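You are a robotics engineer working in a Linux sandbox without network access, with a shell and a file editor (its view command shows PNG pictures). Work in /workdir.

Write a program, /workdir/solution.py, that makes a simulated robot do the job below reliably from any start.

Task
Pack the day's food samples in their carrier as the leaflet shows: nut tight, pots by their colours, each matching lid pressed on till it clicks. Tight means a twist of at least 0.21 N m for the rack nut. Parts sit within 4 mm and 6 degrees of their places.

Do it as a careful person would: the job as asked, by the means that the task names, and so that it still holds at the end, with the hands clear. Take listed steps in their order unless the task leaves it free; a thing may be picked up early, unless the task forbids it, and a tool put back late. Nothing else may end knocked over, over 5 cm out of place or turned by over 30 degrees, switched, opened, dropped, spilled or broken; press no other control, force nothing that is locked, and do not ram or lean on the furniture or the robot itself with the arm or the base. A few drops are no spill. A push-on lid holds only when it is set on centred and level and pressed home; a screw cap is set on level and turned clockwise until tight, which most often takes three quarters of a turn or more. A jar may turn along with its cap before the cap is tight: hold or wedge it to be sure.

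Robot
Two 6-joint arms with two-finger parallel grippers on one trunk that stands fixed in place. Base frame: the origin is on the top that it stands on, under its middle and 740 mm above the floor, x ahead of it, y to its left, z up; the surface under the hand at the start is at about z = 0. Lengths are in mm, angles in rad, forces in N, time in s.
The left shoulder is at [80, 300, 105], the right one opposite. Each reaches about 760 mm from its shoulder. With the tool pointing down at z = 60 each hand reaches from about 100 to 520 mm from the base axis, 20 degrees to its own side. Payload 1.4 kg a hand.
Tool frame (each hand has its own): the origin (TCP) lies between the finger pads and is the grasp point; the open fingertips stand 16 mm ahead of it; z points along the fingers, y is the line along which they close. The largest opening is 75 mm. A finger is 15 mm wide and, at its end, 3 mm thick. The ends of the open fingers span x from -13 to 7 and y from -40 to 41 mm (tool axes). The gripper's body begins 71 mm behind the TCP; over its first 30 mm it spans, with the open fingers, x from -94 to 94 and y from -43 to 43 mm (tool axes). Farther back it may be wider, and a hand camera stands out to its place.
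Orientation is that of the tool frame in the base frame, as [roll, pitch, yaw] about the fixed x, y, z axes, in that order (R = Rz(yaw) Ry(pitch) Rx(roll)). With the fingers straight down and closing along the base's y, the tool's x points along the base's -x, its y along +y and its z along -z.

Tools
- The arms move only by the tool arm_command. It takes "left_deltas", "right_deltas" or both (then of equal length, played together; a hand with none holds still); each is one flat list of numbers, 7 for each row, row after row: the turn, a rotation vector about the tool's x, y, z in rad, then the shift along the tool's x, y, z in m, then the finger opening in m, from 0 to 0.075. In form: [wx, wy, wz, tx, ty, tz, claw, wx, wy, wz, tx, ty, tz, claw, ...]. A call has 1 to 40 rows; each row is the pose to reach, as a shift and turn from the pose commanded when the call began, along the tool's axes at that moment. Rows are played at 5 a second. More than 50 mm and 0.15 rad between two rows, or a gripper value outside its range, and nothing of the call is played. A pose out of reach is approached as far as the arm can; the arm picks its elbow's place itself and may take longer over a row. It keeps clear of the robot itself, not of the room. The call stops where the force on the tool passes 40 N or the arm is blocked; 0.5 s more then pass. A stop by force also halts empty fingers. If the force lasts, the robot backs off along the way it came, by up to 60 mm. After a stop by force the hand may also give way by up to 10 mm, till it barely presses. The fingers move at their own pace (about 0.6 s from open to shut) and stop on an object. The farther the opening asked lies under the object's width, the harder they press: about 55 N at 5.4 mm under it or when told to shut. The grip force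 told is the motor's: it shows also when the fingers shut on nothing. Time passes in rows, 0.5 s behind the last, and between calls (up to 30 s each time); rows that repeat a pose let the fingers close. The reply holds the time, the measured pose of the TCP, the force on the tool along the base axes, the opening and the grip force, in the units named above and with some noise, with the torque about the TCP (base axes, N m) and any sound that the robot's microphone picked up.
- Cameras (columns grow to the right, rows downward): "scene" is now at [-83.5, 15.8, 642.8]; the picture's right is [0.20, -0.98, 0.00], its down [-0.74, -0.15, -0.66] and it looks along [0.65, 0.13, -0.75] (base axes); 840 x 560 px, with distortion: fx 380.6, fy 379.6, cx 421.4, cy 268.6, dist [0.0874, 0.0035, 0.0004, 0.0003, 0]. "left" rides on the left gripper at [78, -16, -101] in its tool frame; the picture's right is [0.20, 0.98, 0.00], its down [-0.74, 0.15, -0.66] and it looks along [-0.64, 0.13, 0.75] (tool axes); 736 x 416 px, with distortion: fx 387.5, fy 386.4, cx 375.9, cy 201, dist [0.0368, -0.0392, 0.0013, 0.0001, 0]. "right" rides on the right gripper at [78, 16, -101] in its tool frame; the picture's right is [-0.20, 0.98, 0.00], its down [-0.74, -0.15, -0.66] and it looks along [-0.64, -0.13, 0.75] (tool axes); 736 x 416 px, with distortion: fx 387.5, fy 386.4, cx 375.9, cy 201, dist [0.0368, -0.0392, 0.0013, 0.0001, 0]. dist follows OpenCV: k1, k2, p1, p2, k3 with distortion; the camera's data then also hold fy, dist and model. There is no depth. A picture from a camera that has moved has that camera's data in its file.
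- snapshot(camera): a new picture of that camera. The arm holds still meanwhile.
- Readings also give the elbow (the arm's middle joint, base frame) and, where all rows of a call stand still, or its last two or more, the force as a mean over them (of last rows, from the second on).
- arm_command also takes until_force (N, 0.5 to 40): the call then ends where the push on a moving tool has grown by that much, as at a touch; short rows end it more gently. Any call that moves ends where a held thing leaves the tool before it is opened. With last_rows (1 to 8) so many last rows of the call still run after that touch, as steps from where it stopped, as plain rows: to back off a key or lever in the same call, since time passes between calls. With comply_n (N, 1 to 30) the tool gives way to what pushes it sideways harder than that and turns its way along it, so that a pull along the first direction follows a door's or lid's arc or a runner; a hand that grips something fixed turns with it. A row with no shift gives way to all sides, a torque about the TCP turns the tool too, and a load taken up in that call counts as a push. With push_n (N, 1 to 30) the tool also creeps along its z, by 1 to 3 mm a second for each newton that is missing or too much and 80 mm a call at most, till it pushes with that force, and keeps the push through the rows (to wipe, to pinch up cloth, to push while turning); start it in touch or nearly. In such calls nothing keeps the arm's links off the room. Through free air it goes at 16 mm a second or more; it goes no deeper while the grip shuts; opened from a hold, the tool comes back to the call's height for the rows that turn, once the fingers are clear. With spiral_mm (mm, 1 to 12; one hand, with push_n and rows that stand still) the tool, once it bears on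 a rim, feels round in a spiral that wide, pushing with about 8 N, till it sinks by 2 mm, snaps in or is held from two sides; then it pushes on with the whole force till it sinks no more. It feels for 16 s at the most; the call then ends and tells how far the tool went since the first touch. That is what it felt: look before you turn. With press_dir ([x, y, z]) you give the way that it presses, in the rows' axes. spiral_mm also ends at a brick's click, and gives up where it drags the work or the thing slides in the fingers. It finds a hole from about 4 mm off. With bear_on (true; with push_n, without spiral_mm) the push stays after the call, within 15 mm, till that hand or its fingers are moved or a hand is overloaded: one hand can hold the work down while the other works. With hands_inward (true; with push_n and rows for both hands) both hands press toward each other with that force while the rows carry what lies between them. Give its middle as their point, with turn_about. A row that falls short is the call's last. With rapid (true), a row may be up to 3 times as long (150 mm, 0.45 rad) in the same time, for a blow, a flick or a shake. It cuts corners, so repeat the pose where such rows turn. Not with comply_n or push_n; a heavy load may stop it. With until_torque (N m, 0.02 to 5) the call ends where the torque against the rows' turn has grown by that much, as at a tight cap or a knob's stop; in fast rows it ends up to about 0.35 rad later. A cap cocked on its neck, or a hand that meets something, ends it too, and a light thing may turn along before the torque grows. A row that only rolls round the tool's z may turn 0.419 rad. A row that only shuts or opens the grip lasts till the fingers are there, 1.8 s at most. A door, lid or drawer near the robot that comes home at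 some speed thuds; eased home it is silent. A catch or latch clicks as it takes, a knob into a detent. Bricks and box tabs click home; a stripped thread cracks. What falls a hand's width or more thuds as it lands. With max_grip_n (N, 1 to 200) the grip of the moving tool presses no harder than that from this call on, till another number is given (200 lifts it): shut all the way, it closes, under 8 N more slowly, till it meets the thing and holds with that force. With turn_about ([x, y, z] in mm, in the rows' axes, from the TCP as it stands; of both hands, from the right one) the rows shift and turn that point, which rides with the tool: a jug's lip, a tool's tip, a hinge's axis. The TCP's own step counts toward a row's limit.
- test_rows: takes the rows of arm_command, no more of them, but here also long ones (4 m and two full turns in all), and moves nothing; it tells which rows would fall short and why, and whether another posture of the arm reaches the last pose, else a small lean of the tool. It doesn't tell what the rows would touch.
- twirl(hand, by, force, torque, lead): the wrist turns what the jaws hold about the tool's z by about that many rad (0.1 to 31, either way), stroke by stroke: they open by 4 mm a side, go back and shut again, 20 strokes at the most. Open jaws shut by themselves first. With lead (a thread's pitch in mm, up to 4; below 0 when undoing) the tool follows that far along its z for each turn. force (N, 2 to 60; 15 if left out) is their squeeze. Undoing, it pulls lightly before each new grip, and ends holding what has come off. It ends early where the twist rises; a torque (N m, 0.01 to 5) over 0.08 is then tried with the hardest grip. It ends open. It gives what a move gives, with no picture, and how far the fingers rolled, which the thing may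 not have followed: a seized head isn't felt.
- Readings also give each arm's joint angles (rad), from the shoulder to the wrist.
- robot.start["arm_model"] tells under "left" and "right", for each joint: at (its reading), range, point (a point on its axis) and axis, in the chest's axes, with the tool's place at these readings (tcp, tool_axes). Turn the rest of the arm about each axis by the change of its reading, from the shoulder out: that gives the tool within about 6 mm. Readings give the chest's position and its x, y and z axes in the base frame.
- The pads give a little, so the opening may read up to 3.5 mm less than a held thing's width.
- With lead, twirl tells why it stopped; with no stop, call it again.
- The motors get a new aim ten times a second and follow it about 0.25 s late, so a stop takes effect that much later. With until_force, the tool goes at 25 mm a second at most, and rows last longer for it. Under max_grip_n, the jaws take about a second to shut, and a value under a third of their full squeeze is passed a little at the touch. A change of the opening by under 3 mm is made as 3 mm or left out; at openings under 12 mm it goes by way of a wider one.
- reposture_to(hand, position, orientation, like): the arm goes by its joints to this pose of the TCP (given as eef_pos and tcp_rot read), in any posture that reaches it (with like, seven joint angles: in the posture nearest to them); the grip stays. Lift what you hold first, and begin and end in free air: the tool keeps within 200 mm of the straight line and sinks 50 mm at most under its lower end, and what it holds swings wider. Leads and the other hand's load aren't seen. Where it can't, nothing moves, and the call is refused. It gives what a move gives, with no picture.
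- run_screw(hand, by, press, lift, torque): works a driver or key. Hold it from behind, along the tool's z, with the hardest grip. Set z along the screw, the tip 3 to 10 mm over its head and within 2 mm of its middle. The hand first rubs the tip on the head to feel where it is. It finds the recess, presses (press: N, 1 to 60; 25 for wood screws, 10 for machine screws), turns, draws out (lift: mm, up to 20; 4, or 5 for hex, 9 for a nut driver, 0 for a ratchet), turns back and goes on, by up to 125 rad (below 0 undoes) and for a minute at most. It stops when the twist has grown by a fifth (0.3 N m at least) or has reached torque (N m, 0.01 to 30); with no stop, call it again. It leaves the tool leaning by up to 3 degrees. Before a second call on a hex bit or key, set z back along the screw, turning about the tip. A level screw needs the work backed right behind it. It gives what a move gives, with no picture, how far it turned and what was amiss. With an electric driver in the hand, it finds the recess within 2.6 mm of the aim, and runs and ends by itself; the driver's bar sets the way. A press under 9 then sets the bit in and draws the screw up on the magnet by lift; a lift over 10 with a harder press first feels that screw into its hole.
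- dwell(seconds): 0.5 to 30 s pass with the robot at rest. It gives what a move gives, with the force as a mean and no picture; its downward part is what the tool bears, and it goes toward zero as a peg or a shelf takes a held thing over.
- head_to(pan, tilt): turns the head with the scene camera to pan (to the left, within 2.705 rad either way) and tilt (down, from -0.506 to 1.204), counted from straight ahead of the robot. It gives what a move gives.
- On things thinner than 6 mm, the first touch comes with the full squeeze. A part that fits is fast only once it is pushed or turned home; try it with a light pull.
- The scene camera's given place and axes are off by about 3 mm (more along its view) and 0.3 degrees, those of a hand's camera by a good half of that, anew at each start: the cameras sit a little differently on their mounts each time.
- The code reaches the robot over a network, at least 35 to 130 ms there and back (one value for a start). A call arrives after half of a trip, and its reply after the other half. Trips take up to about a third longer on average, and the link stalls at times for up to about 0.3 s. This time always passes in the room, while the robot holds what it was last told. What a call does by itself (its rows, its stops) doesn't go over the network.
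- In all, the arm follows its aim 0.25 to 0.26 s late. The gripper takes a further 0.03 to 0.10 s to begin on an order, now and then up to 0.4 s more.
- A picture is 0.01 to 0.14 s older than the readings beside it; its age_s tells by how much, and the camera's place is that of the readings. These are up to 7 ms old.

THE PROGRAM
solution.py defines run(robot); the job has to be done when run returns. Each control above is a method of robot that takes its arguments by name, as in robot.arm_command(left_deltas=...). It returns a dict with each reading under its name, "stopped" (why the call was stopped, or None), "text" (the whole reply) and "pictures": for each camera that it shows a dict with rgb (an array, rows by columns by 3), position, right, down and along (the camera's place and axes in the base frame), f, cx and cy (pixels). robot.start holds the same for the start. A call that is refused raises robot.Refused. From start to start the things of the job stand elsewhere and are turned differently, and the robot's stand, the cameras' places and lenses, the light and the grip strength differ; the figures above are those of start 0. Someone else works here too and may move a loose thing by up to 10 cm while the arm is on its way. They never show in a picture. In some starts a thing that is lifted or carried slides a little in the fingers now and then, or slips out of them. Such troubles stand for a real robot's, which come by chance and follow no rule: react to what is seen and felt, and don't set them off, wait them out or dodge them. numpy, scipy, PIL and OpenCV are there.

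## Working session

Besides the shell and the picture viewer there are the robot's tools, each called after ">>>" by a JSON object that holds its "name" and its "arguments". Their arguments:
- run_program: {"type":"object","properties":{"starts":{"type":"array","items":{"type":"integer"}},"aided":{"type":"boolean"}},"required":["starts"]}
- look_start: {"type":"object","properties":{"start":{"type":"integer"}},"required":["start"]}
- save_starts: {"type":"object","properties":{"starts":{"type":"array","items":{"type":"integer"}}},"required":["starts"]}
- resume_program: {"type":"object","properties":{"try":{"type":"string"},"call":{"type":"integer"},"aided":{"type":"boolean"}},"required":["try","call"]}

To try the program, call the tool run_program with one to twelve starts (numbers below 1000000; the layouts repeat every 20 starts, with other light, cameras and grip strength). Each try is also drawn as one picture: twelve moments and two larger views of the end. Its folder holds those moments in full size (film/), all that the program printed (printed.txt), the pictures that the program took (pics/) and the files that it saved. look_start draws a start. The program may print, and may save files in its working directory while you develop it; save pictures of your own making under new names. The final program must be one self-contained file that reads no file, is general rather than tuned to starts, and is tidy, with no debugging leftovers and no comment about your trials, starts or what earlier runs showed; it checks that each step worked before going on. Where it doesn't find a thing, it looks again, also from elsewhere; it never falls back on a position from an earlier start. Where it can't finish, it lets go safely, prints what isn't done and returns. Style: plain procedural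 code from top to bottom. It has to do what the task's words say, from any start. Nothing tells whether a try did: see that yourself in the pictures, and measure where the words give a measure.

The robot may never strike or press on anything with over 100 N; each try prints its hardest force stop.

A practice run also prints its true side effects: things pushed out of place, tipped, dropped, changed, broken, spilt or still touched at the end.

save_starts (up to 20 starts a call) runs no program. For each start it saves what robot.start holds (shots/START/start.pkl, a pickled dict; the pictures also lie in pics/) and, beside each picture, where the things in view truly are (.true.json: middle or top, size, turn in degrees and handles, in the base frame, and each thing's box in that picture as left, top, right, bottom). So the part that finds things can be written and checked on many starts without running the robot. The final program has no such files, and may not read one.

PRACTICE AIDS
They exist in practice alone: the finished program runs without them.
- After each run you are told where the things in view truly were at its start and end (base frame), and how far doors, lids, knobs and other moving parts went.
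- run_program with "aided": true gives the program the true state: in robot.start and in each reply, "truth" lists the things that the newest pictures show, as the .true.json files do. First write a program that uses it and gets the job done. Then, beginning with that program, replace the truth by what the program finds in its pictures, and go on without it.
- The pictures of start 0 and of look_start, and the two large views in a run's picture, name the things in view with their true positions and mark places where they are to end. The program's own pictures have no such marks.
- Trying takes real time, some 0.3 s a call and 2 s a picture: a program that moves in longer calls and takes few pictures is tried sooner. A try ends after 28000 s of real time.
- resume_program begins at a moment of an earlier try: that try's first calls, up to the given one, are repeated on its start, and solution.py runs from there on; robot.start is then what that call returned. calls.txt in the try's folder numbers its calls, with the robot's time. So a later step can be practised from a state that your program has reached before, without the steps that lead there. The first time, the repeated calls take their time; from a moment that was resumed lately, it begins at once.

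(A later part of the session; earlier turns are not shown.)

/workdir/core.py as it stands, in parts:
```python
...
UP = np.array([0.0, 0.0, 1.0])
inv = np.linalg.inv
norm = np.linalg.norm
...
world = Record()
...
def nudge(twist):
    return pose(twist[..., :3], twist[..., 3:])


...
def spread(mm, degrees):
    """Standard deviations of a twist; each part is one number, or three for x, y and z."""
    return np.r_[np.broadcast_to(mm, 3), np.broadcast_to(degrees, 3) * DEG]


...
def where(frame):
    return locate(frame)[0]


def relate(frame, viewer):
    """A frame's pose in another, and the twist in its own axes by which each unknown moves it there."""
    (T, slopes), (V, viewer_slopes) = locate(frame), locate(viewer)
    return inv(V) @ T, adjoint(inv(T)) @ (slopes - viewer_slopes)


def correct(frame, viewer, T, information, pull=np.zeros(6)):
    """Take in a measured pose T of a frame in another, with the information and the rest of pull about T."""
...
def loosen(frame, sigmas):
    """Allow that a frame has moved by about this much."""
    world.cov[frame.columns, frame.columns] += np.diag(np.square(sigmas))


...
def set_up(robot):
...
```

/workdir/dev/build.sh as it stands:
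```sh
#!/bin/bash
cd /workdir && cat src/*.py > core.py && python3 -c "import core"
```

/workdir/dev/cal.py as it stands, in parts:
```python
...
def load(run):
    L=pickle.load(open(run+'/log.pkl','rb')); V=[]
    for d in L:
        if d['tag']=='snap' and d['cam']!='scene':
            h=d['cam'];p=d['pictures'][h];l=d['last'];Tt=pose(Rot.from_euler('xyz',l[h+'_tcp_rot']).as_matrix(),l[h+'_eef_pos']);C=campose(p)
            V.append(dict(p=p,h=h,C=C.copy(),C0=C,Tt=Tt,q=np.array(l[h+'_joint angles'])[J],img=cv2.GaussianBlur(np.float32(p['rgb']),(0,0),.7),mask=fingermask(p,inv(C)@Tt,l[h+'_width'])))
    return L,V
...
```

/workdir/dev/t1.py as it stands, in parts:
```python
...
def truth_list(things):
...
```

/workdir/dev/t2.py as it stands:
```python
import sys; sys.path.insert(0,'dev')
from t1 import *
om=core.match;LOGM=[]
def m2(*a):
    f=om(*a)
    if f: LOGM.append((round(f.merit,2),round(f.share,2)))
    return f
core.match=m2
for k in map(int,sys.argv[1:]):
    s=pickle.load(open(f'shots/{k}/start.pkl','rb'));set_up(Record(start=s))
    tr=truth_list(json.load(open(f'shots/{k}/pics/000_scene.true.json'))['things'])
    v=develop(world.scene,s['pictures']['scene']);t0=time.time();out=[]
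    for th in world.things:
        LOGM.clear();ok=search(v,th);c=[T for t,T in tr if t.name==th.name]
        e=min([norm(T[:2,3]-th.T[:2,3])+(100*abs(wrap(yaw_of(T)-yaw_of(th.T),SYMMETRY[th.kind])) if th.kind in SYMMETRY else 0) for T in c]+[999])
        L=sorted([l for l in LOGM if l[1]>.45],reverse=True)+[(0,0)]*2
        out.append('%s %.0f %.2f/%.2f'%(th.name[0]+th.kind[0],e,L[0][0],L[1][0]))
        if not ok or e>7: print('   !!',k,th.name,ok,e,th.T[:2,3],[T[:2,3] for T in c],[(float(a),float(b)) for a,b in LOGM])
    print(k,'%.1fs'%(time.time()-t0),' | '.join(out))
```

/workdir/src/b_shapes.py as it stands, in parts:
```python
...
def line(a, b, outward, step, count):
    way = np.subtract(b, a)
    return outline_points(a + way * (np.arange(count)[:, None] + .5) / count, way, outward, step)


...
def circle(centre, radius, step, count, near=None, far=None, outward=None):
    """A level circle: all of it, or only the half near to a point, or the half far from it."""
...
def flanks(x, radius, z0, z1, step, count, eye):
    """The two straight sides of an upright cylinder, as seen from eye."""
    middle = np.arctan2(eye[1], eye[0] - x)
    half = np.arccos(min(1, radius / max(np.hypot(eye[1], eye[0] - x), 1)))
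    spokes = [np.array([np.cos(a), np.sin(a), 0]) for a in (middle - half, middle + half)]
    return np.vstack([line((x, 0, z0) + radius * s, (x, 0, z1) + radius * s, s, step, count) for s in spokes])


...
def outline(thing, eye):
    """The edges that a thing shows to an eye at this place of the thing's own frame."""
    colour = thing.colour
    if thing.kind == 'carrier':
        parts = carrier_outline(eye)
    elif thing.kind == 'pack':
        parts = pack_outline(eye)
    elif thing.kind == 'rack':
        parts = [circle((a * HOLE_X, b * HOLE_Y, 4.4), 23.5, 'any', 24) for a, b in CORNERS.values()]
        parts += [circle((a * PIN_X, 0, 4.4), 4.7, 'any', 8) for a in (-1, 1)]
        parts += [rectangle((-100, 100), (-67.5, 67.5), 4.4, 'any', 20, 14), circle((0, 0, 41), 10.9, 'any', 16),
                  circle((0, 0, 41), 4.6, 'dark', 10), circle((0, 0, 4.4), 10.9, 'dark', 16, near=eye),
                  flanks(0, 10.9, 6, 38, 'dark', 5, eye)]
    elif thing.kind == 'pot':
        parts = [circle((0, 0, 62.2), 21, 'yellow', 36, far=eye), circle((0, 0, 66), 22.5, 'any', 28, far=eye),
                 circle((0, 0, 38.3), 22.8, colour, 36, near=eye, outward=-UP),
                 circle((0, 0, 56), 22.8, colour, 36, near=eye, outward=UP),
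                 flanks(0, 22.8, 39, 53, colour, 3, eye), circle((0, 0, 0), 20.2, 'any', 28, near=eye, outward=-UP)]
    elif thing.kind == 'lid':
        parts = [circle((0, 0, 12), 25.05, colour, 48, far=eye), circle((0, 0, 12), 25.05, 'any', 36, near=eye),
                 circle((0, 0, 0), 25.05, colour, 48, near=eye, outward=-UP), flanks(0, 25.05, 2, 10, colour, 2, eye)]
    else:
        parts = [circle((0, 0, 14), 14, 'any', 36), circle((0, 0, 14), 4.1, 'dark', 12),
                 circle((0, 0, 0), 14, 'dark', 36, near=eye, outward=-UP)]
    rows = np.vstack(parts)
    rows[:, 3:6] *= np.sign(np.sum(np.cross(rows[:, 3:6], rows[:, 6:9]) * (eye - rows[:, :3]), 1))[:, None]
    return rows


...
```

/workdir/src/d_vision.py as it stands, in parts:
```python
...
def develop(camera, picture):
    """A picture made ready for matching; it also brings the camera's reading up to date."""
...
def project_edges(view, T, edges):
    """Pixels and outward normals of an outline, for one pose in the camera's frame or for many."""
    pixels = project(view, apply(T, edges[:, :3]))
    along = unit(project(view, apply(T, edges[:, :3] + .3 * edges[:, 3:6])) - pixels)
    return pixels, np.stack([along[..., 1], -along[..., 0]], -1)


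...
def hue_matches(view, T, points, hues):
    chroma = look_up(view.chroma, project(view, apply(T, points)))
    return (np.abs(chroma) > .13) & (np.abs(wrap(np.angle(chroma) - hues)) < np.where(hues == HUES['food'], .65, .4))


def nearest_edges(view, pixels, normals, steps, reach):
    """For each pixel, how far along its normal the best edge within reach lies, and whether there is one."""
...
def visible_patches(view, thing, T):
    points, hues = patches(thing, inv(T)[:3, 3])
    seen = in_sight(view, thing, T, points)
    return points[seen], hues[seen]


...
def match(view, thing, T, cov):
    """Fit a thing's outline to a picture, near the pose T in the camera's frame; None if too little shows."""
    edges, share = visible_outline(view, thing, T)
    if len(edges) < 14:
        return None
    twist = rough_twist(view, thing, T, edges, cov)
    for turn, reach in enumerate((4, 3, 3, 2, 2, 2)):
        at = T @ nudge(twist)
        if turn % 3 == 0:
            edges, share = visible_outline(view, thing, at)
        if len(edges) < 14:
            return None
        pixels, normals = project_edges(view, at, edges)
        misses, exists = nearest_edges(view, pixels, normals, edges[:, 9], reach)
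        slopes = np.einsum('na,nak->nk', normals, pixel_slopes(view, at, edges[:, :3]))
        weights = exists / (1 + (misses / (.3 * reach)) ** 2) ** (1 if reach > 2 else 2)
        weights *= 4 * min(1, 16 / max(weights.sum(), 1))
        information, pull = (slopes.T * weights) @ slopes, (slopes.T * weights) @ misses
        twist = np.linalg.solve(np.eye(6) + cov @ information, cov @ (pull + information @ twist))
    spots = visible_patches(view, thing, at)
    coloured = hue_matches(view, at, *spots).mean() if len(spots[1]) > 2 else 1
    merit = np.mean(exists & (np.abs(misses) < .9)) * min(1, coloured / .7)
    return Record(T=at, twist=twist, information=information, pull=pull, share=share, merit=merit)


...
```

View /workdir/v/a.png

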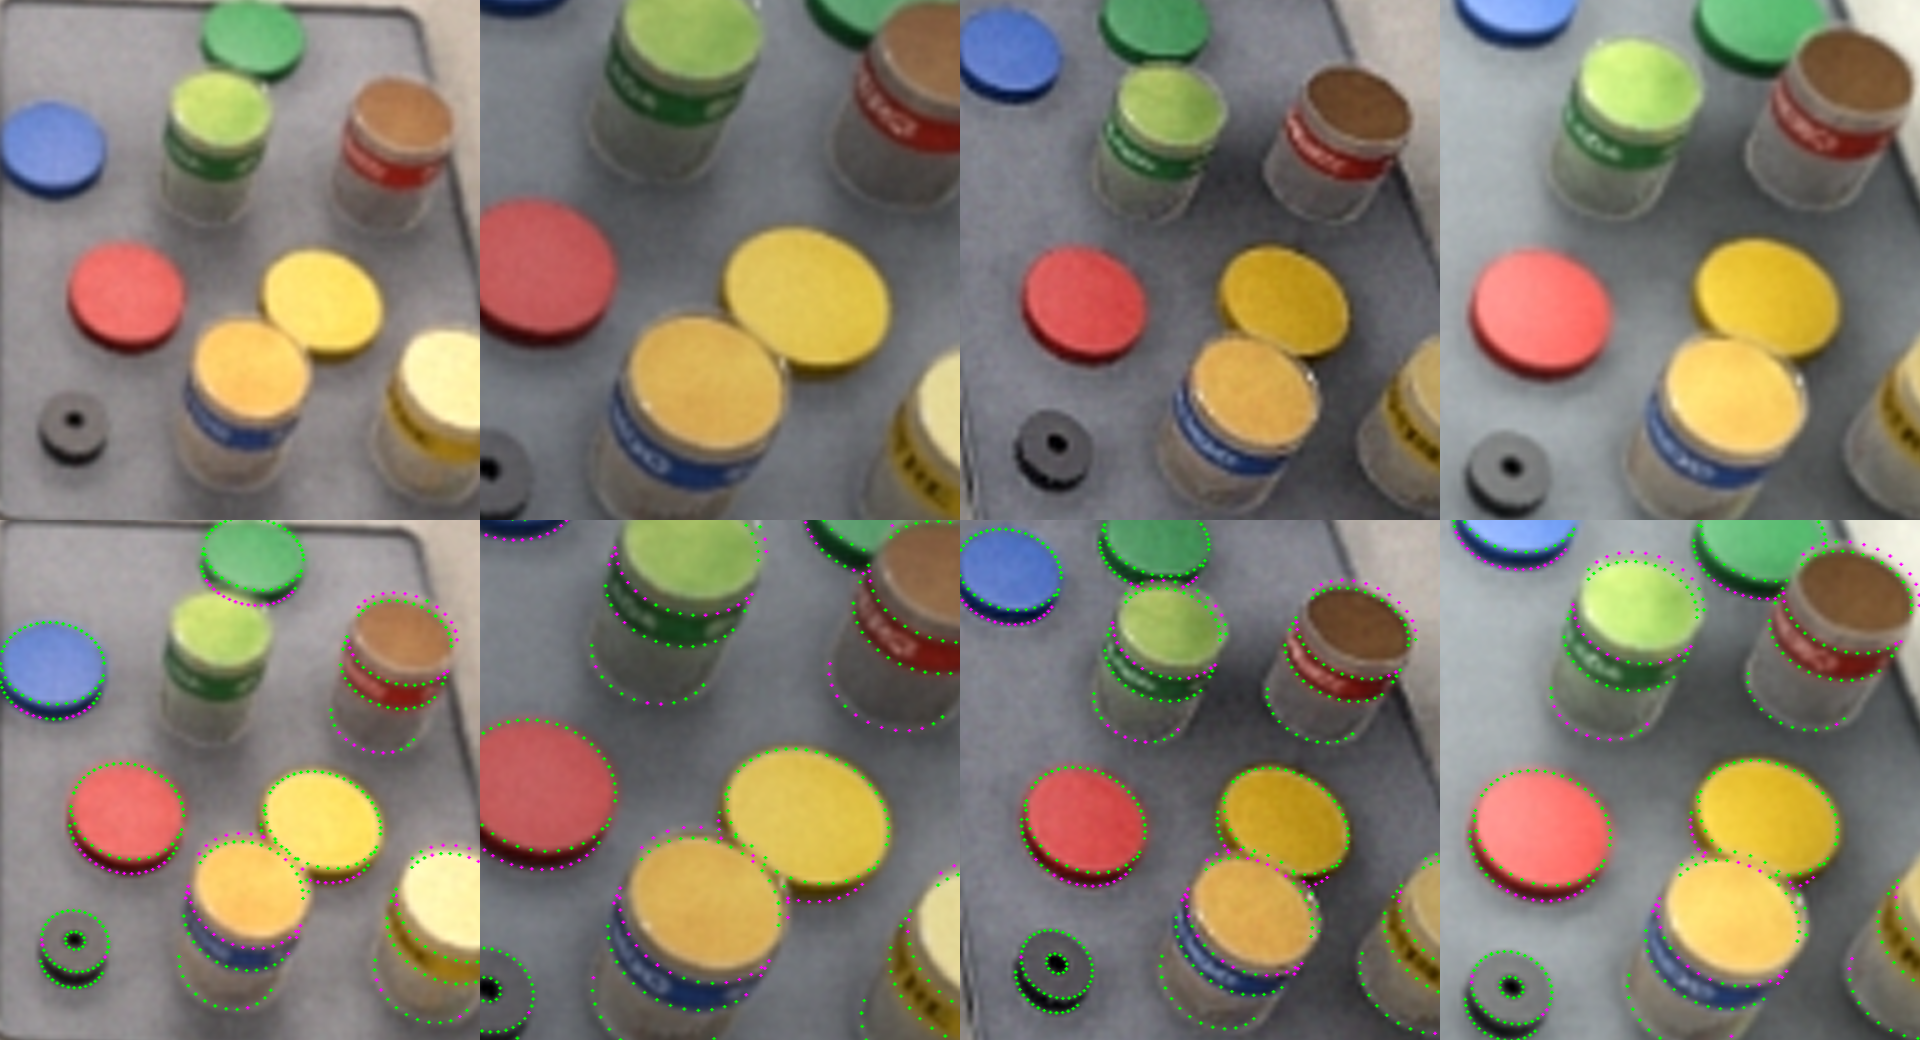

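```bash
cd /workdir && python3 - <<'E'
s=open('src/b_shapes.py').read()
a=s.index("    elif thing.kind == 'pot':\n        parts");b=s.index("    else:\n        parts = [circle((0, 0, 14)")
s=s[:a]+'''    elif thing.kind == 'pot':
        parts = [circle((0, 0, 62.2), 21, 'yellow', 36, far=eye), flanks(0, 22.8, 39, 53, colour, 3, eye),
                 circle((0, 0, 38.3), 22.8, colour, 36, near=eye, outward=-UP),
                 circle((0, 0, 56), 22.8, colour if close else 'any', 36, near=eye, outward=UP)]
        if close:
            parts += [circle((0, 0, 66), 22.5, 'any', 28, far=eye),
                      circle((0, 0, 0), 20.2, 'any', 28, near=eye, outward=-UP)]
    elif thing.kind == 'lid':
        parts = [circle((0, 0, 12), 25.05, colour, 48, far=eye), circle((0, 0, 12), 25.05, 'any', 36, near=eye),
                 circle((0, 0, 0), 25.05, colour if close else 'any', 48, near=eye, outward=-UP),
                 flanks(0, 25.05, 2, 10, colour, 2, eye)]
'''+s[b:]
s=s.replace("    colour = thing.colour\n    if thing.kind == 'carrier':\n        parts","    colour, close = thing.colour, norm(eye) < 400\n    if thing.kind == 'carrier':\n        parts")
open('src/b_shapes.py','w').write(s)
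s=open('src/d_vision.py').read()
s=s.replace('''    spots = visible_patches(view, thing, at)
    coloured = hue_matches(view, at, *spots).mean() if len(spots[1]) > 2 else 1
    merit = np.mean(exists & (np.abs(misses) < .9)) * min(1, coloured / .7)
''','''    points, hues = visible_patches(view, thing, at)
    right = hue_matches(view, at, points, hues)
    coloured = min([right[hues == hue].mean() for hue in set(hues) if np.sum(hues == hue) > 2] + [.5])
    merit = np.mean(exists & (np.abs(misses) < .9)) * (.5 + coloured)
''')
open('src/d_vision.py','w').write(s)
E
sed -i 's/e>7/e>11/' dev/t2.py; dev/build.sh; export OMP_NUM_THREADS=1; (python3 dev/t2.py 0 1 2 3 4 5 6 7 8 9 > v/a.txt & python3 dev/t2.py 10 11 12 13 14 15 16 17 18 19 > v/b.txt; wait; cat v/a.txt v/b.txt)
```

```text
0 9.4s cc 2 0.93/0.76 | rr 3 0.92/0.43 | pp 3 0.91/0.82 | pp 3 0.81/0.47 | rp 2 0.94/0.45 | bp 2 0.68/0.21 | gp 2 0.75/0.41 | yp 1 0.87/0.82 | rl 1 1.00/1.00 | bl 2 1.00/0.00 | gl 2 1.00/1.00 | yl 2 0.98/0.28 | nn 2 0.97/0.57
1 9.1s cc 4 0.96/0.71 | rr 4 0.93/0.92 | pp 4 0.93/0.84 | pp 5 0.84/0.37 | rp 2 0.91/0.46 | bp 2 0.74/0.28 | gp 2 0.92/0.91 | yp 2 0.91/0.79 | rl 2 0.94/0.51 | bl 3 1.00/0.00 | gl 3 0.98/0.98 | yl 2 0.92/0.33 | nn 2 0.97/0.62
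2 8.7s cc 3 0.92/0.56 | rr 4 0.94/0.40 | pp 4 0.96/0.94 | pp 4 0.96/0.40 | rp 2 0.98/0.38 | bp 2 0.77/0.25 | gp 2 0.91/0.89 | yp 1 0.80/0.75 | rl 1 1.00/0.45 | bl 1 1.00/0.00 | gl 2 1.00/1.00 | yl 1 0.98/0.38 | nn 1 0.97/0.55
3 13.1s cc 5 0.96/0.96 | rr 5 0.95/0.45 | pp 6 0.98/0.94 | pp 5 0.92/0.43 | rp 5 0.98/0.43 | bp 4 0.83/0.37 | gp 5 0.92/0.91 | yp 4 0.87/0.82 | rl 4 1.00/1.00 | bl 5 1.00/1.00 | gl 5 1.00/1.00 | yl 4 0.91/0.00 | nn 5 0.98/0.57
4 9.3s cc 5 0.96/0.96 | rr 4 0.91/0.44 | pp 4 0.95/0.94 | pp 4 0.93/0.57 | rp 6 0.91/0.48 | bp 6 0.72/0.25 | gp 6 0.83/0.83 | yp 6 0.96/0.96 | rl 5 0.98/0.98 | bl 5 1.00/0.43 | gl 7 1.00/1.00 | yl 6 0.89/0.49 | nn 6 0.86/0.62
5 9.2s cc 7 0.95/0.75 | rr 8 0.93/0.42 | pp 7 0.72/0.69 | pp 7 0.69/0.43 | rp 8 0.92/0.49 | bp 7 0.70/0.44 | gp 7 0.81/0.81 | yp 7 0.98/0.87 | rl 7 1.00/0.43 | bl 8 1.00/0.00 | gl 8 1.00/1.00 | yl 7 0.90/0.00 | nn 6 0.98/0.70
6 10.1s cc 2 0.95/0.61 | rr 2 0.95/0.44 | pp 3 0.95/0.74 | pp 3 0.74/0.36 | rp 4 0.87/0.47 | bp 3 0.66/0.21 | gp 3 0.82/0.79 | yp 2 0.94/0.87 | rl 2 1.00/1.00 | bl 3 1.00/0.00 | gl 4 1.00/1.00 | yl 2 0.90/0.10 | nn 2 0.94/0.57
   !! 7 yellow pot True 67.46483669821332 [ 280.73 -292.41] [array([ 244., -349.])] [(0.93, 0.53), (0.88, 0.64), (0.43, 0.53), (0.36, 1.0), (0.86, 0.65), (0.22, 0.7)]
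   !! 7 yellow lid True 79.93786616631007 [ 276.34 -385.96] [array([ 309., -313.])] [(1.0, 0.46), (0.81, 0.51), (0.46, 1.0), (0.38, 1.0)]
7 11.6s cc 2 0.94/0.68 | rr 2 0.95/0.90 | pp 3 0.96/0.95 | pp 3 0.85/0.61 | rp 4 0.92/0.46 | bp 3 0.74/0.29 | gp 4 0.94/0.48 | yp 67 0.93/0.88 | rl 4 1.00/1.00 | bl 4 0.98/0.98 | gl 5 1.00/1.00 | yl 80 1.00/0.81 | nn 4 0.98/0.62
8 9.4s cc 4 0.95/0.66 | rr 4 0.96/0.40 | pp 4 0.93/0.93 | pp 4 0.93/0.84 | rp 5 0.98/0.46 | bp 5 0.77/0.29 | gp 5 0.94/0.94 | yp 4 0.90/0.82 | rl 4 1.00/1.00 | bl 4 1.00/0.00 | gl 5 1.00/1.00 | yl 4 0.96/0.25 | nn 4 0.98/0.72
9 8.6s cc 6 0.92/0.91 | rr 4 0.96/0.41 | pp 5 0.92/0.92 | pp 4 0.94/0.81 | rp 6 0.98/0.45 | bp 6 0.85/0.36 | gp 6 0.96/0.96 | yp 5 0.91/0.91 | rl 5 1.00/1.00 | bl 5 1.00/1.00 | gl 5 1.00/1.00 | yl 5 0.94/0.17 | nn 5 0.97/0.68
10 9.4s cc 6 0.93/0.90 | rr 5 0.95/0.93 | pp 6 0.92/0.91 | pp 5 0.91/0.50 | rp 6 0.94/0.49 | bp 5 0.60/0.23 | gp 6 0.77/0.76 | yp 4 0.98/0.87 | rl 5 0.98/0.98 | bl 6 1.00/0.00 | gl 6 1.00/0.98 | yl 5 0.86/0.31 | nn 5 0.97/0.66
   !! 11 pack False 597.3546781229782 [0. 0.] [array([248., 368.]), array([320., 370.])] [(0.4, 0.75), (0.97, 0.39), (0.22, 0.43), (0.43, 0.56), (0.44, 0.65), (0.1, 0.3)]
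11 8.8s cc 3 0.96/0.47 | rr 3 0.96/0.38 | pp 4 0.97/0.51 | pp 597 0.44/0.43 | rp 2 0.94/0.45 | bp 1 0.75/0.26 | gp 1 0.81/0.79 | yp 2 0.89/0.79 | rl 2 1.00/1.00 | bl 2 1.00/0.47 | gl 2 1.00/1.00 | yl 2 0.96/0.43 | nn 2 0.97/0.48
   !! 12 pack False 597.7108398758021 [0. 0.] [array([244., 369.]), array([316., 368.])] [(0.8, 0.36), (0.37, 0.81), (0.46, 0.54), (0.09, 0.23), (0.17, 0.43), (0.32, 0.68)]
   !! 12 green pot False 408.0441152620633 [0. 0.] [array([ 390., -120.])] [(0.53, 1.0), (0.33, 1.0), (0.4, 0.87), (0.24, 1.0), (0.52, 1.0), (0.34, 1.0)]
12 12.1s cc 7 0.94/0.88 | rr 7 0.95/0.95 | pp 8 0.83/0.42 | pp 598 0.46/0.37 | rp 4 0.81/0.40 | bp 4 0.58/0.23 | gp 408 0.53/0.52 | yp 5 0.83/0.81 | rl 6 1.00/1.00 | bl 6 0.95/0.57 | gl 5 0.95/0.46 | yl 4 0.93/0.62 | nn 5 0.95/0.80
   !! 13 yellow pot True 999 [ 204.08 -292.03] [] [(0.82, 0.74), (0.4, 0.66), (0.3, 1.0), (0.26, 1.0), (0.28, 0.47)]
   !! 13 yellow lid False 387.1046370169182 [0. 0.] [array([ 225., -315.])] [(0.35, 0.81), (0.44, 0.62)]
13 9.5s cc 2 0.95/0.65 | rr 2 0.96/0.47 | pp 3 0.89/0.74 | pp 2 0.74/0.37 | rp 3 0.94/0.36 | bp 3 0.77/0.33 | gp 3 0.96/0.96 | yp 999 0.82/0.40 | rl 3 1.00/1.00 | bl 3 0.97/0.97 | gl 3 0.98/0.98 | yl 387 0.44/0.35 | nn 3 0.95/0.52
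14 9.3s cc 3 0.92/0.46 | rr 4 0.94/0.42 | pp 4 0.92/0.90 | pp 4 0.90/0.84 | rp 3 0.96/0.44 | bp 1 0.79/0.27 | gp 2 0.89/0.89 | yp 1 0.91/0.74 | rl 2 1.00/1.00 | bl 3 1.00/0.00 | gl 3 1.00/0.43 | yl 2 0.88/0.16 | nn 2 0.95/0.66
15 11.4s cc 9 0.97/0.68 | rr 8 0.97/0.40 | pp 8 0.95/0.92 | pp 9 0.92/0.69 | rp 9 0.92/0.48 | bp 7 0.83/0.27 | gp 8 0.92/0.91 | yp 9 0.96/0.84 | rl 8 1.00/1.00 | bl 8 1.00/0.00 | gl 7 1.00/1.00 | yl 7 0.89/0.44 | nn 7 1.00/0.51
16 10.7s cc 2 0.94/0.72 | rr 1 0.95/0.45 | pp 1 0.94/0.75 | pp 1 0.75/0.69 | rp 1 0.94/0.50 | bp 1 0.66/0.45 | gp 1 0.72/0.43 | yp 1 0.98/0.98 | rl 1 1.00/1.00 | bl 1 1.00/0.46 | gl 1 1.00/0.42 | yl 1 0.88/0.10 | nn 1 0.97/0.66
17 10.3s cc 1 0.99/0.95 | rr 1 0.95/0.45 | pp 2 0.73/0.73 | pp 3 0.73/0.72 | rp 1 0.98/0.50 | bp 1 0.66/0.24 | gp 1 0.85/0.85 | yp 1 1.00/1.00 | rl 1 1.00/0.98 | bl 1 1.00/0.00 | gl 1 1.00/0.48 | yl 1 0.90/0.88 | nn 1 0.97/0.60
18 8.8s cc 6 0.97/0.96 | rr 6 0.95/0.48 | pp 6 0.93/0.84 | pp 6 0.84/0.83 | rp 7 0.96/0.46 | bp 6 0.79/0.28 | gp 7 0.91/0.91 | yp 6 0.92/0.91 | rl 6 1.00/1.00 | bl 7 1.00/0.00 | gl 8 1.00/1.00 | yl 7 0.94/0.13 | nn 6 0.97/0.76
   !! 19 yellow pot True 67.65334337754022 [ 200.63 -295.91] [array([ 160., -350.])] [(0.85, 0.74), (0.45, 0.75), (0.26, 1.0), (0.41, 0.75), (0.38, 1.0), (0.29, 0.53)]
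   !! 19 yellow lid True 382.27506979640765 [526.57 -80.07] [array([ 225., -315.])] [(0.44, 0.94), (0.39, 1.0), (0.33, 1.0), (0.56, 1.0)]
19 8.9s cc 5 0.85/0.57 | rr 7 0.97/0.43 | pp 7 0.86/0.84 | pp 8 0.82/0.72 | rp 5 0.95/0.35 | bp 5 0.78/0.50 | gp 5 0.92/0.92 | yp 68 0.85/0.45 | rl 5 1.00/0.48 | bl 6 1.00/1.00 | gl 6 1.00/0.98 | yl 382 0.56/0.44 | nn 5 0.95/0.61
```

```bash
cd /workdir && python3 -c "
import pickle;G,O,V=pickle.load(open('dev/cal.pkl','rb'));print({k:round(float(v),2) for k,v in G['pot'].items()})" && cat > dev/t4.py <<'E'
import sys; sys.path.insert(0,'dev')
from t1 import *
import collections
oo=core.outline
def mk(var):
    def f(thing,eye):
        if thing.kind!='pot': return oo(thing,eye)
        c=thing.colour
        parts=[circle((0, 0, 62.2), 21, 'yellow', 36, far=eye), flanks(0, 22.8, 39, 53, c, 3, eye),circle((0, 0, 38.3), 22.8, c, 36, near=eye, outward=-UP)]
        parts+=[circle((0, 0, 56), 22.8, c if var[0] else 'any', 36, near=eye, outward=UP)]
        if var[1]: parts+=[circle((0,0,var[1]),21,'yellow',36,near=eye)]
        rows=np.vstack(parts);rows[:, 3:6] *= np.sign(np.sum(np.cross(rows[:, 3:6], rows[:, 6:9]) * (eye - rows[:, :3]), 1))[:, None]
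        return rows
    return f
R=collections.defaultdict(list)
for k in range(20):
    s=pickle.load(open(f'shots/{k}/start.pkl','rb'));set_up(Record(start=s));core.outline=oo
    tr=truth_list(json.load(open(f'shots/{k}/pics/000_scene.true.json'))['things'])
    for th,T in tr: th.T=T;th.found=True;loosen(th,spread((.5,.5,.3),(.2,.2,.5)))
    v=develop(world.scene,s['pictures']['scene'])
    for th in world.things[:4]+world.things[8:]:
        T,H=relate(th,world.scene);m=match(v,th,T,H@world.cov@H.T)
        if m and m.merit>.7: correct(th,world.scene,m.T,m.information,m.pull)
    for var in itertools.product((0,1),(0,62.2,64,66)):
        core.outline=mk(var)
        for th in world.pots.values():
            if not th.found: continue
            T,H=relate(th,world.scene);m=match(v,th,T,np.diag(spread((3,3,1.5),(1,1,3))**2))
            if m and m.share>.8: R[var,th.colour].append((m.merit,norm(m.twist[:2])))
for k,v in R.items(): v=np.array(v);print(k,np.percentile(v[:,0],[0,20,50]),v[:,1].mean().round(2))
E
python3 dev/t4.py
```

```text
{'fr': 21.01, 'fz': 62.22, 'b0': 38.26, 'b1': 56.0, 'br': 22.77, 'ri': 22.52, 'r0': 20.21}
((0, 0), 'red') [0.8  0.93 0.95] 0.42
((0, 0), 'blue') [0.57 0.65 0.74] 0.29
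((0, 0), 'green') [0.54 0.79 0.89] 0.25
((0, 0), 'yellow') [0.79 0.88 0.91] 0.36
((0, 62.2), 'red') [0.74 0.77 0.82] 0.39
((0, 62.2), 'blue') [0.61 0.65 0.75] 0.28
((0, 62.2), 'green') [0.6  0.82 0.91] 0.26
((0, 62.2), 'yellow') [0.59 0.8  0.82] 0.38
((0, 64), 'red') [0.85 0.91 0.96] 0.41
((0, 64), 'blue') [0.6  0.64 0.73] 0.29
((0, 64), 'green') [0.58 0.84 0.92] 0.25
((0, 64), 'yellow') [0.61 0.89 0.91] 0.35
((0, 66), 'red') [0.85 0.94 0.96] 0.41
((0, 66), 'blue') [0.53 0.62 0.69] 0.3
((0, 66), 'green') [0.6  0.82 0.89] 0.26
((0, 66), 'yellow') [0.63 0.91 0.94] 0.35
((1, 0), 'red') [0.85 0.9  0.91] 0.43
((1, 0), 'blue') [0.53 0.6  0.63] 0.28
((1, 0), 'green') [0.54 0.72 0.81] 0.26
((1, 0), 'yellow') [0.8  0.89 0.89] 0.33
((1, 62.2), 'red') [0.72 0.74 0.77] 0.43
((1, 62.2), 'blue') [0.53 0.6  0.67] 0.28
((1, 62.2), 'green') [0.6  0.79 0.84] 0.25
((1, 62.2), 'yellow') [0.62 0.81 0.89] 0.34
((1, 64), 'red') [0.87 0.9  0.94] 0.42
((1, 64), 'blue') [0.51 0.59 0.65] 0.28
((1, 64), 'green') [0.6  0.79 0.85] 0.25
((1, 64), 'yellow') [0.65 0.89 0.9 ] 0.32
((1, 66), 'red') [0.89 0.93 0.93] 0.41
((1, 66), 'blue') [0.49 0.54 0.6 ] 0.29
((1, 66), 'green') [0.6  0.79 0.85] 0.26
((1, 66), 'yellow') [0.62 0.89 0.9 ] 0.37
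```

```bash
cd /workdir && python3 - <<'E'
s=open('src/b_shapes.py').read()
s=s.replace('''                      circle((0, 0, 0), 20.2, 'any', 28, near=eye, outward=-UP)]
''','''                      circle((0, 0, 0), 20.2, 'any', 28, near=eye, outward=-UP)]
        else:
            parts += [circle((0, 0, 64), 21, 'yellow', 36, near=eye)]
''')
open('src/b_shapes.py','w').write(s)
E
dev/build.sh; cat > dev/f2.py <<'E'
import sys; sys.path.insert(0,'dev')
from t1 import *
from scipy.optimize import least_squares
V=[]
for k in range(20):
    s=pickle.load(open(f'shots/{k}/start.pkl','rb'));set_up(Record(start=s))
    for a in world.arms:
        v=develop(a.camera,s['pictures'][a.name]);v.slopes=v.chroma=None;V.append(Record(v=v,M=a.mount,w=a.width,d=np.zeros(6),side=a.side))
g=np.array([3,7,10.5,20.5,-10,-34,16.,2.5])
def model(g,eye,w=75):
    P=[]
    for s in(-1,1):
        f=lambda x,y,z:(x,s*(w/2+y),z)
        P+=[line(f(6,g[0],12),f(6,g[1],-8),(0,s,0),'dark',10),line(f(6,g[2],-18),f(6,g[3],-42),(0,s,0),'dark',10),
            line(f(g[4],-.5,4),f(g[5],-2.5,-36),(-1,-s,0),'dark',16),line(f(5,.9,g[6]),f(5,1.7,g[6]),(0,0,1),'dark',3)]
    r=np.vstack(P);r[:, 3:6] *= np.sign(np.sum(np.cross(r[:, 3:6], r[:, 6:9]) * (eye - r[:, :3]), 1))[:, None];return r
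sig=spread(1.7,.2)
for reach in (14,10,6,4,3,2,2):
    A=[];b=[];hs=[];RR=[]
    for i,o in enumerate(V):
        T=inv(o.M@nudge(o.d));E=model(g,inv(T)[:3,3]);u,n=project_edges(o.v,T,E);m,ex=nearest_edges(o.v,u,n,E[:,9],reach)
        J=np.zeros((len(E),len(g)+6*len(V)))
        for k in range(len(g)): J[:,k]=np.sum(n*(project_edges(o.v,T,model(g+.01*np.eye(len(g))[k],inv(T)[:3,3]))[0]-u),1)/.01
        for k in range(6): J[:,len(g)+6*i+k]=np.sum(n*(project_edges(o.v,inv(o.M@nudge(o.d+np.eye(6)[k]*sig[k]*.01)),E)[0]-u),1)/(.01*sig[k])
        w=ex/(1+(m/(.3*reach))**2)*(.7 if reach<5 else .3);A.append(J*w[:,None]);b.append(m*w);hs.append(np.mean(ex&(abs(m)<.9)));RR.append(np.where(ex,m,np.nan))
    Wt=np.r_[np.full(len(g),.3),np.tile(1/sig,len(V))];x0=np.r_[np.zeros(len(g)),np.concatenate([o.d for o in V])]
    x=np.linalg.lstsq(np.vstack(A+[np.diag(Wt)]),np.concatenate(b+[-Wt*x0]),rcond=None)[0];g=g+x[:len(g)]
    for i,o in enumerate(V): o.d=o.d+x[len(g)+6*i:][:6]
    print(reach,g,np.percentile(hs,[0,10,50]))
D=np.array([o.d for o in V])/spread(1,1);print(D[0::2].mean(0),D[1::2].mean(0),D.std(0));print(np.nanmedian(RR[0::2],0).round(1));print(np.nanmedian(RR[1::2],0).round(1))
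ims=[]
for o in V[:2]:
    T=inv(o.M@nudge(o.d));im=cv2.resize(o.v.lens['rgb'],None,fx=2,fy=2)
    for q in project_edges(o.v,T,model(g,inv(T)[:3,3]))[0]: cv2.circle(im,tuple(int(c) for c in (q+.5)*2),1,(0,255,0),-1)
    ims.append(im[200:,200:])
cv2.imwrite('v/a.png',np.vstack(ims)[...,::-1])
E
python3 dev/f2.py
```

```text
14 [  2.37   5.94   9.06  19.28 -13.65 -35.09  14.87   2.5 ] [0.   0.   0.09]
10 [  2.15   5.68   8.67  18.77 -14.31 -36.16  14.81   2.5 ] [0.03 0.26 0.49]
6 [  2.45   5.98   9.07  19.14 -14.16 -36.59  15.48   2.5 ] [0.26 0.4  0.72]
4 [  2.18   5.71   8.72  18.78 -14.68 -37.19  14.99   2.5 ] [0.29 0.55 0.81]
3 [  2.28   5.82   8.86  18.92 -14.68 -37.25  15.25   2.5 ] [0.29 0.69 0.83]
2 [  2.5    6.04   9.14  19.2  -14.57 -37.18  15.64   2.5 ] [0.29 0.77 0.83]
2 [  2.63   6.17   9.32  19.37 -14.52 -37.13  15.86   2.5 ] [0.31 0.75 0.83]
[ 0.09  0.41  0.24 -0.02  0.03  0.05] [-0.07  0.84  1.09 -0.02 -0.01  0.  ] [1.21 1.04 1.58 0.04 0.05 0.06]
[-0.1 -0.1 -0.  -0.1 -0.  -0.  -0.  -0.1 -0.  -0.  -0.1 -0.1 -0.1 -0.1 -0.1 -0.1 -0.1 -0.  -0.1 -0.1 -0.1 -0.2 -0.6 -1.  -1.6 -2.  -1.3 -0.6 -1.3 -0.3 -0.1  1.6  1.4  nan  2.   0.8 -0.1  0.1  0.2
  0.1  0.1  0.1  0.1  0.1  0.   0.   0.   0.  -0.1  0.1  0.2  0.1  0.1  0.1  0.1  0.1  0.1  0.1  0.1 -0.1  0.1  0.3  0.1  0.2  0.1  0.2  0.1  0.1  0.1  0.1  0.   0.  -0.  -0.1 -0.1 -0.7 -0.3 -0.1]
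[ 0.1  0.   0.   0.1  0.  -0.   0.  -0.  -0.  -0.   0.1  0.   0.1  0.   0.  -0.  -0.  -0.   0.   0.  -0.2  0.   0.1  0.1  0.1  0.  -0.   0.  -0.  -0.  -0.1 -0.  -0.1 -0.  -0.  -0.1 -0.6 -0.4 -0.1
 -0.1 -0.1 -0.1 -0.  -0.1 -0.1 -0.   0.   0.  -0.  -0.  -0.  -0.  -0.  -0.  -0.  -0.   0.   0.   0.1 -0.1 -0.2 -0.5 -1.  -1.6 -1.9 -0.1 -0.4 -0.6 -1.  -1.5 -1.8 -0.2 -0.7 -1.1 -1.1  0.3  0.4  0.4]/workdir/dev/f2.py:30: RuntimeWarning: All-NaN slice encountered
  D=np.array([o.d for o in V])/spread(1,1);print(D[0::2].mean(0),D[1::2].mean(0),D.std(0));print(np.nanmedian(RR[0::2],0).round(1));print(np.nanmedian(RR[1::2],0).round(1))
```

View /workdir/v/a.png

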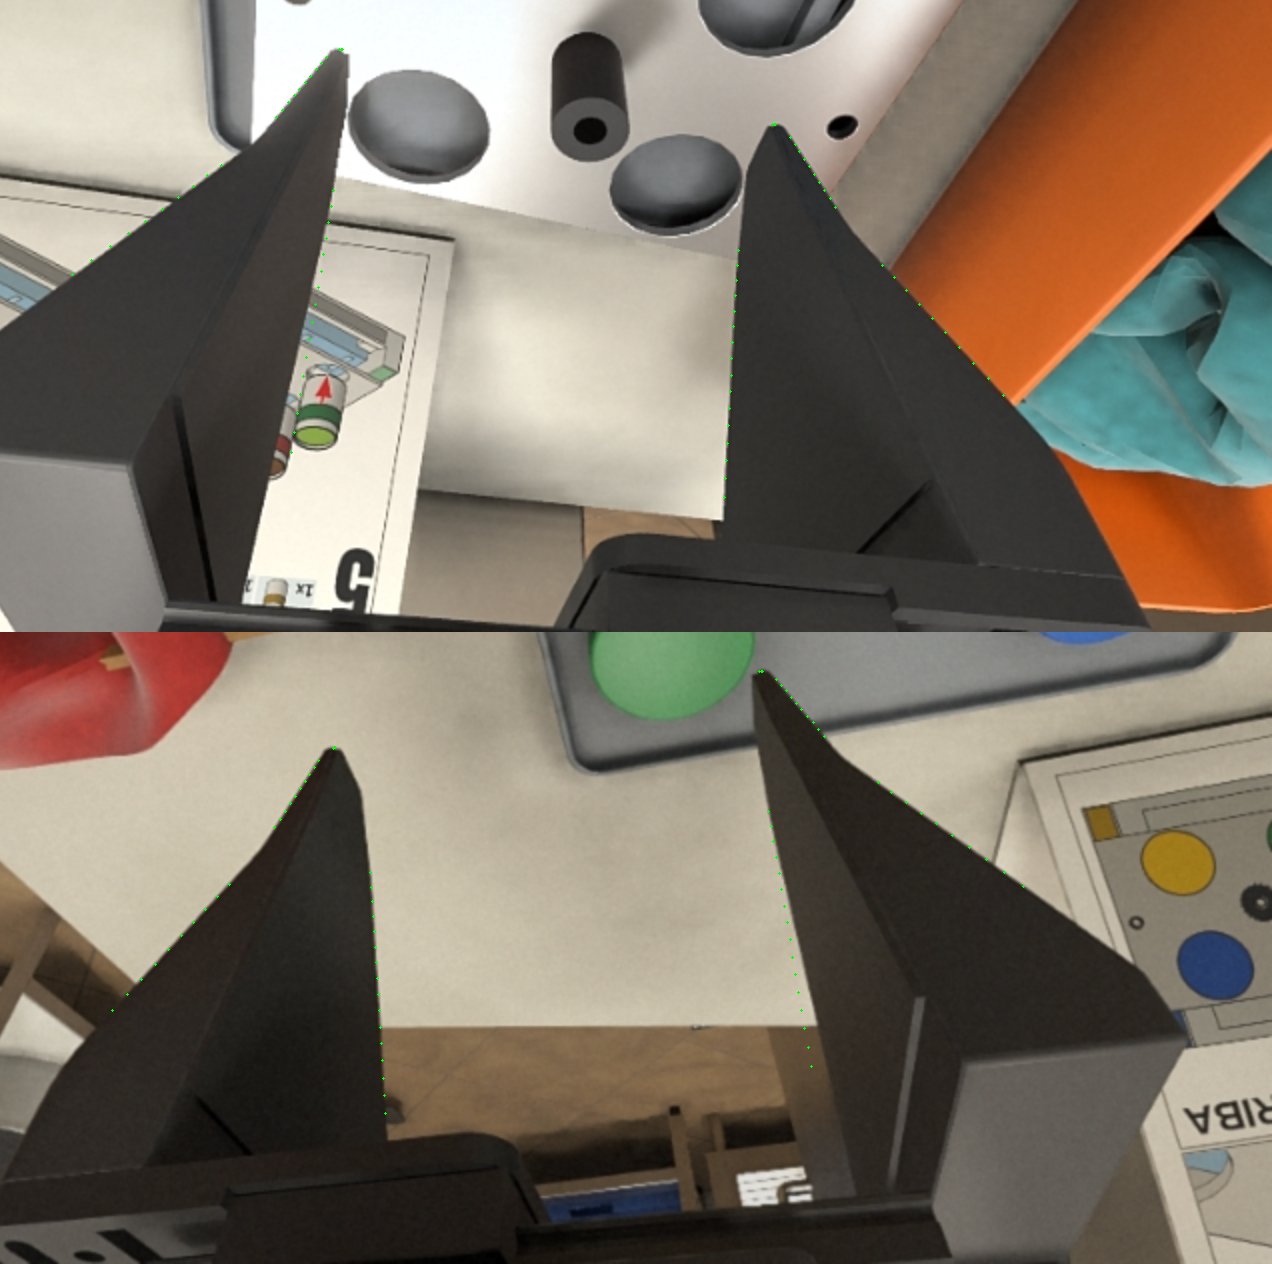

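```bash
cd /workdir && sed -i 's/g=np.array(\[3,7,10.5,20.5,-10,-34,16.,2.5\])/g=np.array([2.6,6.2,9.3,19.4,-13,-30,15.9,0,0.])/; s/f(g\[4\],-.5,4),f(g\[5\],-2.5,-36)/f(g[4],g[7],2),f(g[5],g[8],-36)/; s/for reach in (14,10,6,4,3,2,2)/for reach in (14,14,10,10,6,6,4,4,3,3,2,2,2,2)/' dev/f2.py && python3 dev/f2.py 2>&1 | tail -12
```

```text
4 [  3.37   6.89  10.29  20.34 -17.75 -52.28  16.9    0.05   2.39] [0.86 0.95 0.97]
3 [  3.36   6.89  10.29  20.34 -17.75 -52.31  16.89   0.05   2.39] [0.92 0.95 0.97]
3 [  3.36   6.89  10.29  20.34 -17.74 -52.32  16.89   0.05   2.39] [0.92 0.95 0.97]
2 [  3.36   6.89  10.29  20.34 -17.75 -52.33  16.88   0.05   2.4 ] [0.92 0.95 0.97]
2 [  3.36   6.89  10.29  20.34 -17.74 -52.33  16.87   0.05   2.4 ] [0.92 0.95 0.97]
2 [  3.36   6.89  10.29  20.34 -17.76 -52.33  16.87   0.05   2.4 ] [0.92 0.95 0.97]
2 [  3.36   6.89  10.29  20.34 -17.75 -52.34  16.87   0.05   2.4 ] [0.92 0.95 0.97]
[ 0.01 -0.17 -0.47 -0.01  0.03  0.04] [-0.11  0.29  0.57  0.01  0.    0.02] [1.3  1.1  1.87 0.04 0.04 0.07]
[ 0.  -0.   0.   0.   0.   0.   0.   0.   0.   0.  -0.  -0.1 -0.1 -0.1 -0.1 -0.1 -0.1 -0.1 -0.1 -0.1 -0.  -0.  -0.  -0.  -0.  -0.   0.   0.  -0.  -0.   0.  -0.   0.  -0.  -0.  -0.  -0.2  0.   0.4
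  0.1  0.   0.   0.  -0.  -0.  -0.1 -0.  -0.1 -0.   0.1  0.1  0.1  0.1  0.1  0.   0.1  0.1  0.1  0.1  0.1  0.1  0.1  0.   0.1  0.   0.1  0.1  0.1  0.1  0.   0.   0.   0.1  0.1 -0.1 -0.3 -0.1  0.1]
[-0.  -0.1 -0.  -0.  -0.  -0.1 -0.  -0.1 -0.1 -0.1 -0.  -0.   0.  -0.  -0.  -0.  -0.   0.   0.   0.  -0.1 -0.  -0.  -0.  -0.1 -0.1 -0.1 -0.1 -0.1 -0.  -0.  -0.   0.  -0.  -0.   0.  -0.3 -0.1  0.1
 -0.   0.   0.   0.   0.   0.   0.   0.1  0.1  0.1 -0.   0.  -0.   0.  -0.   0.   0.  -0.  -0.   0.   0.   0.1  0.   0.   0.  -0.  -0.  -0.  -0.  -0.  -0.  -0.  -0.   0.   0.   0.1  0.1  0.4  0.7]
```

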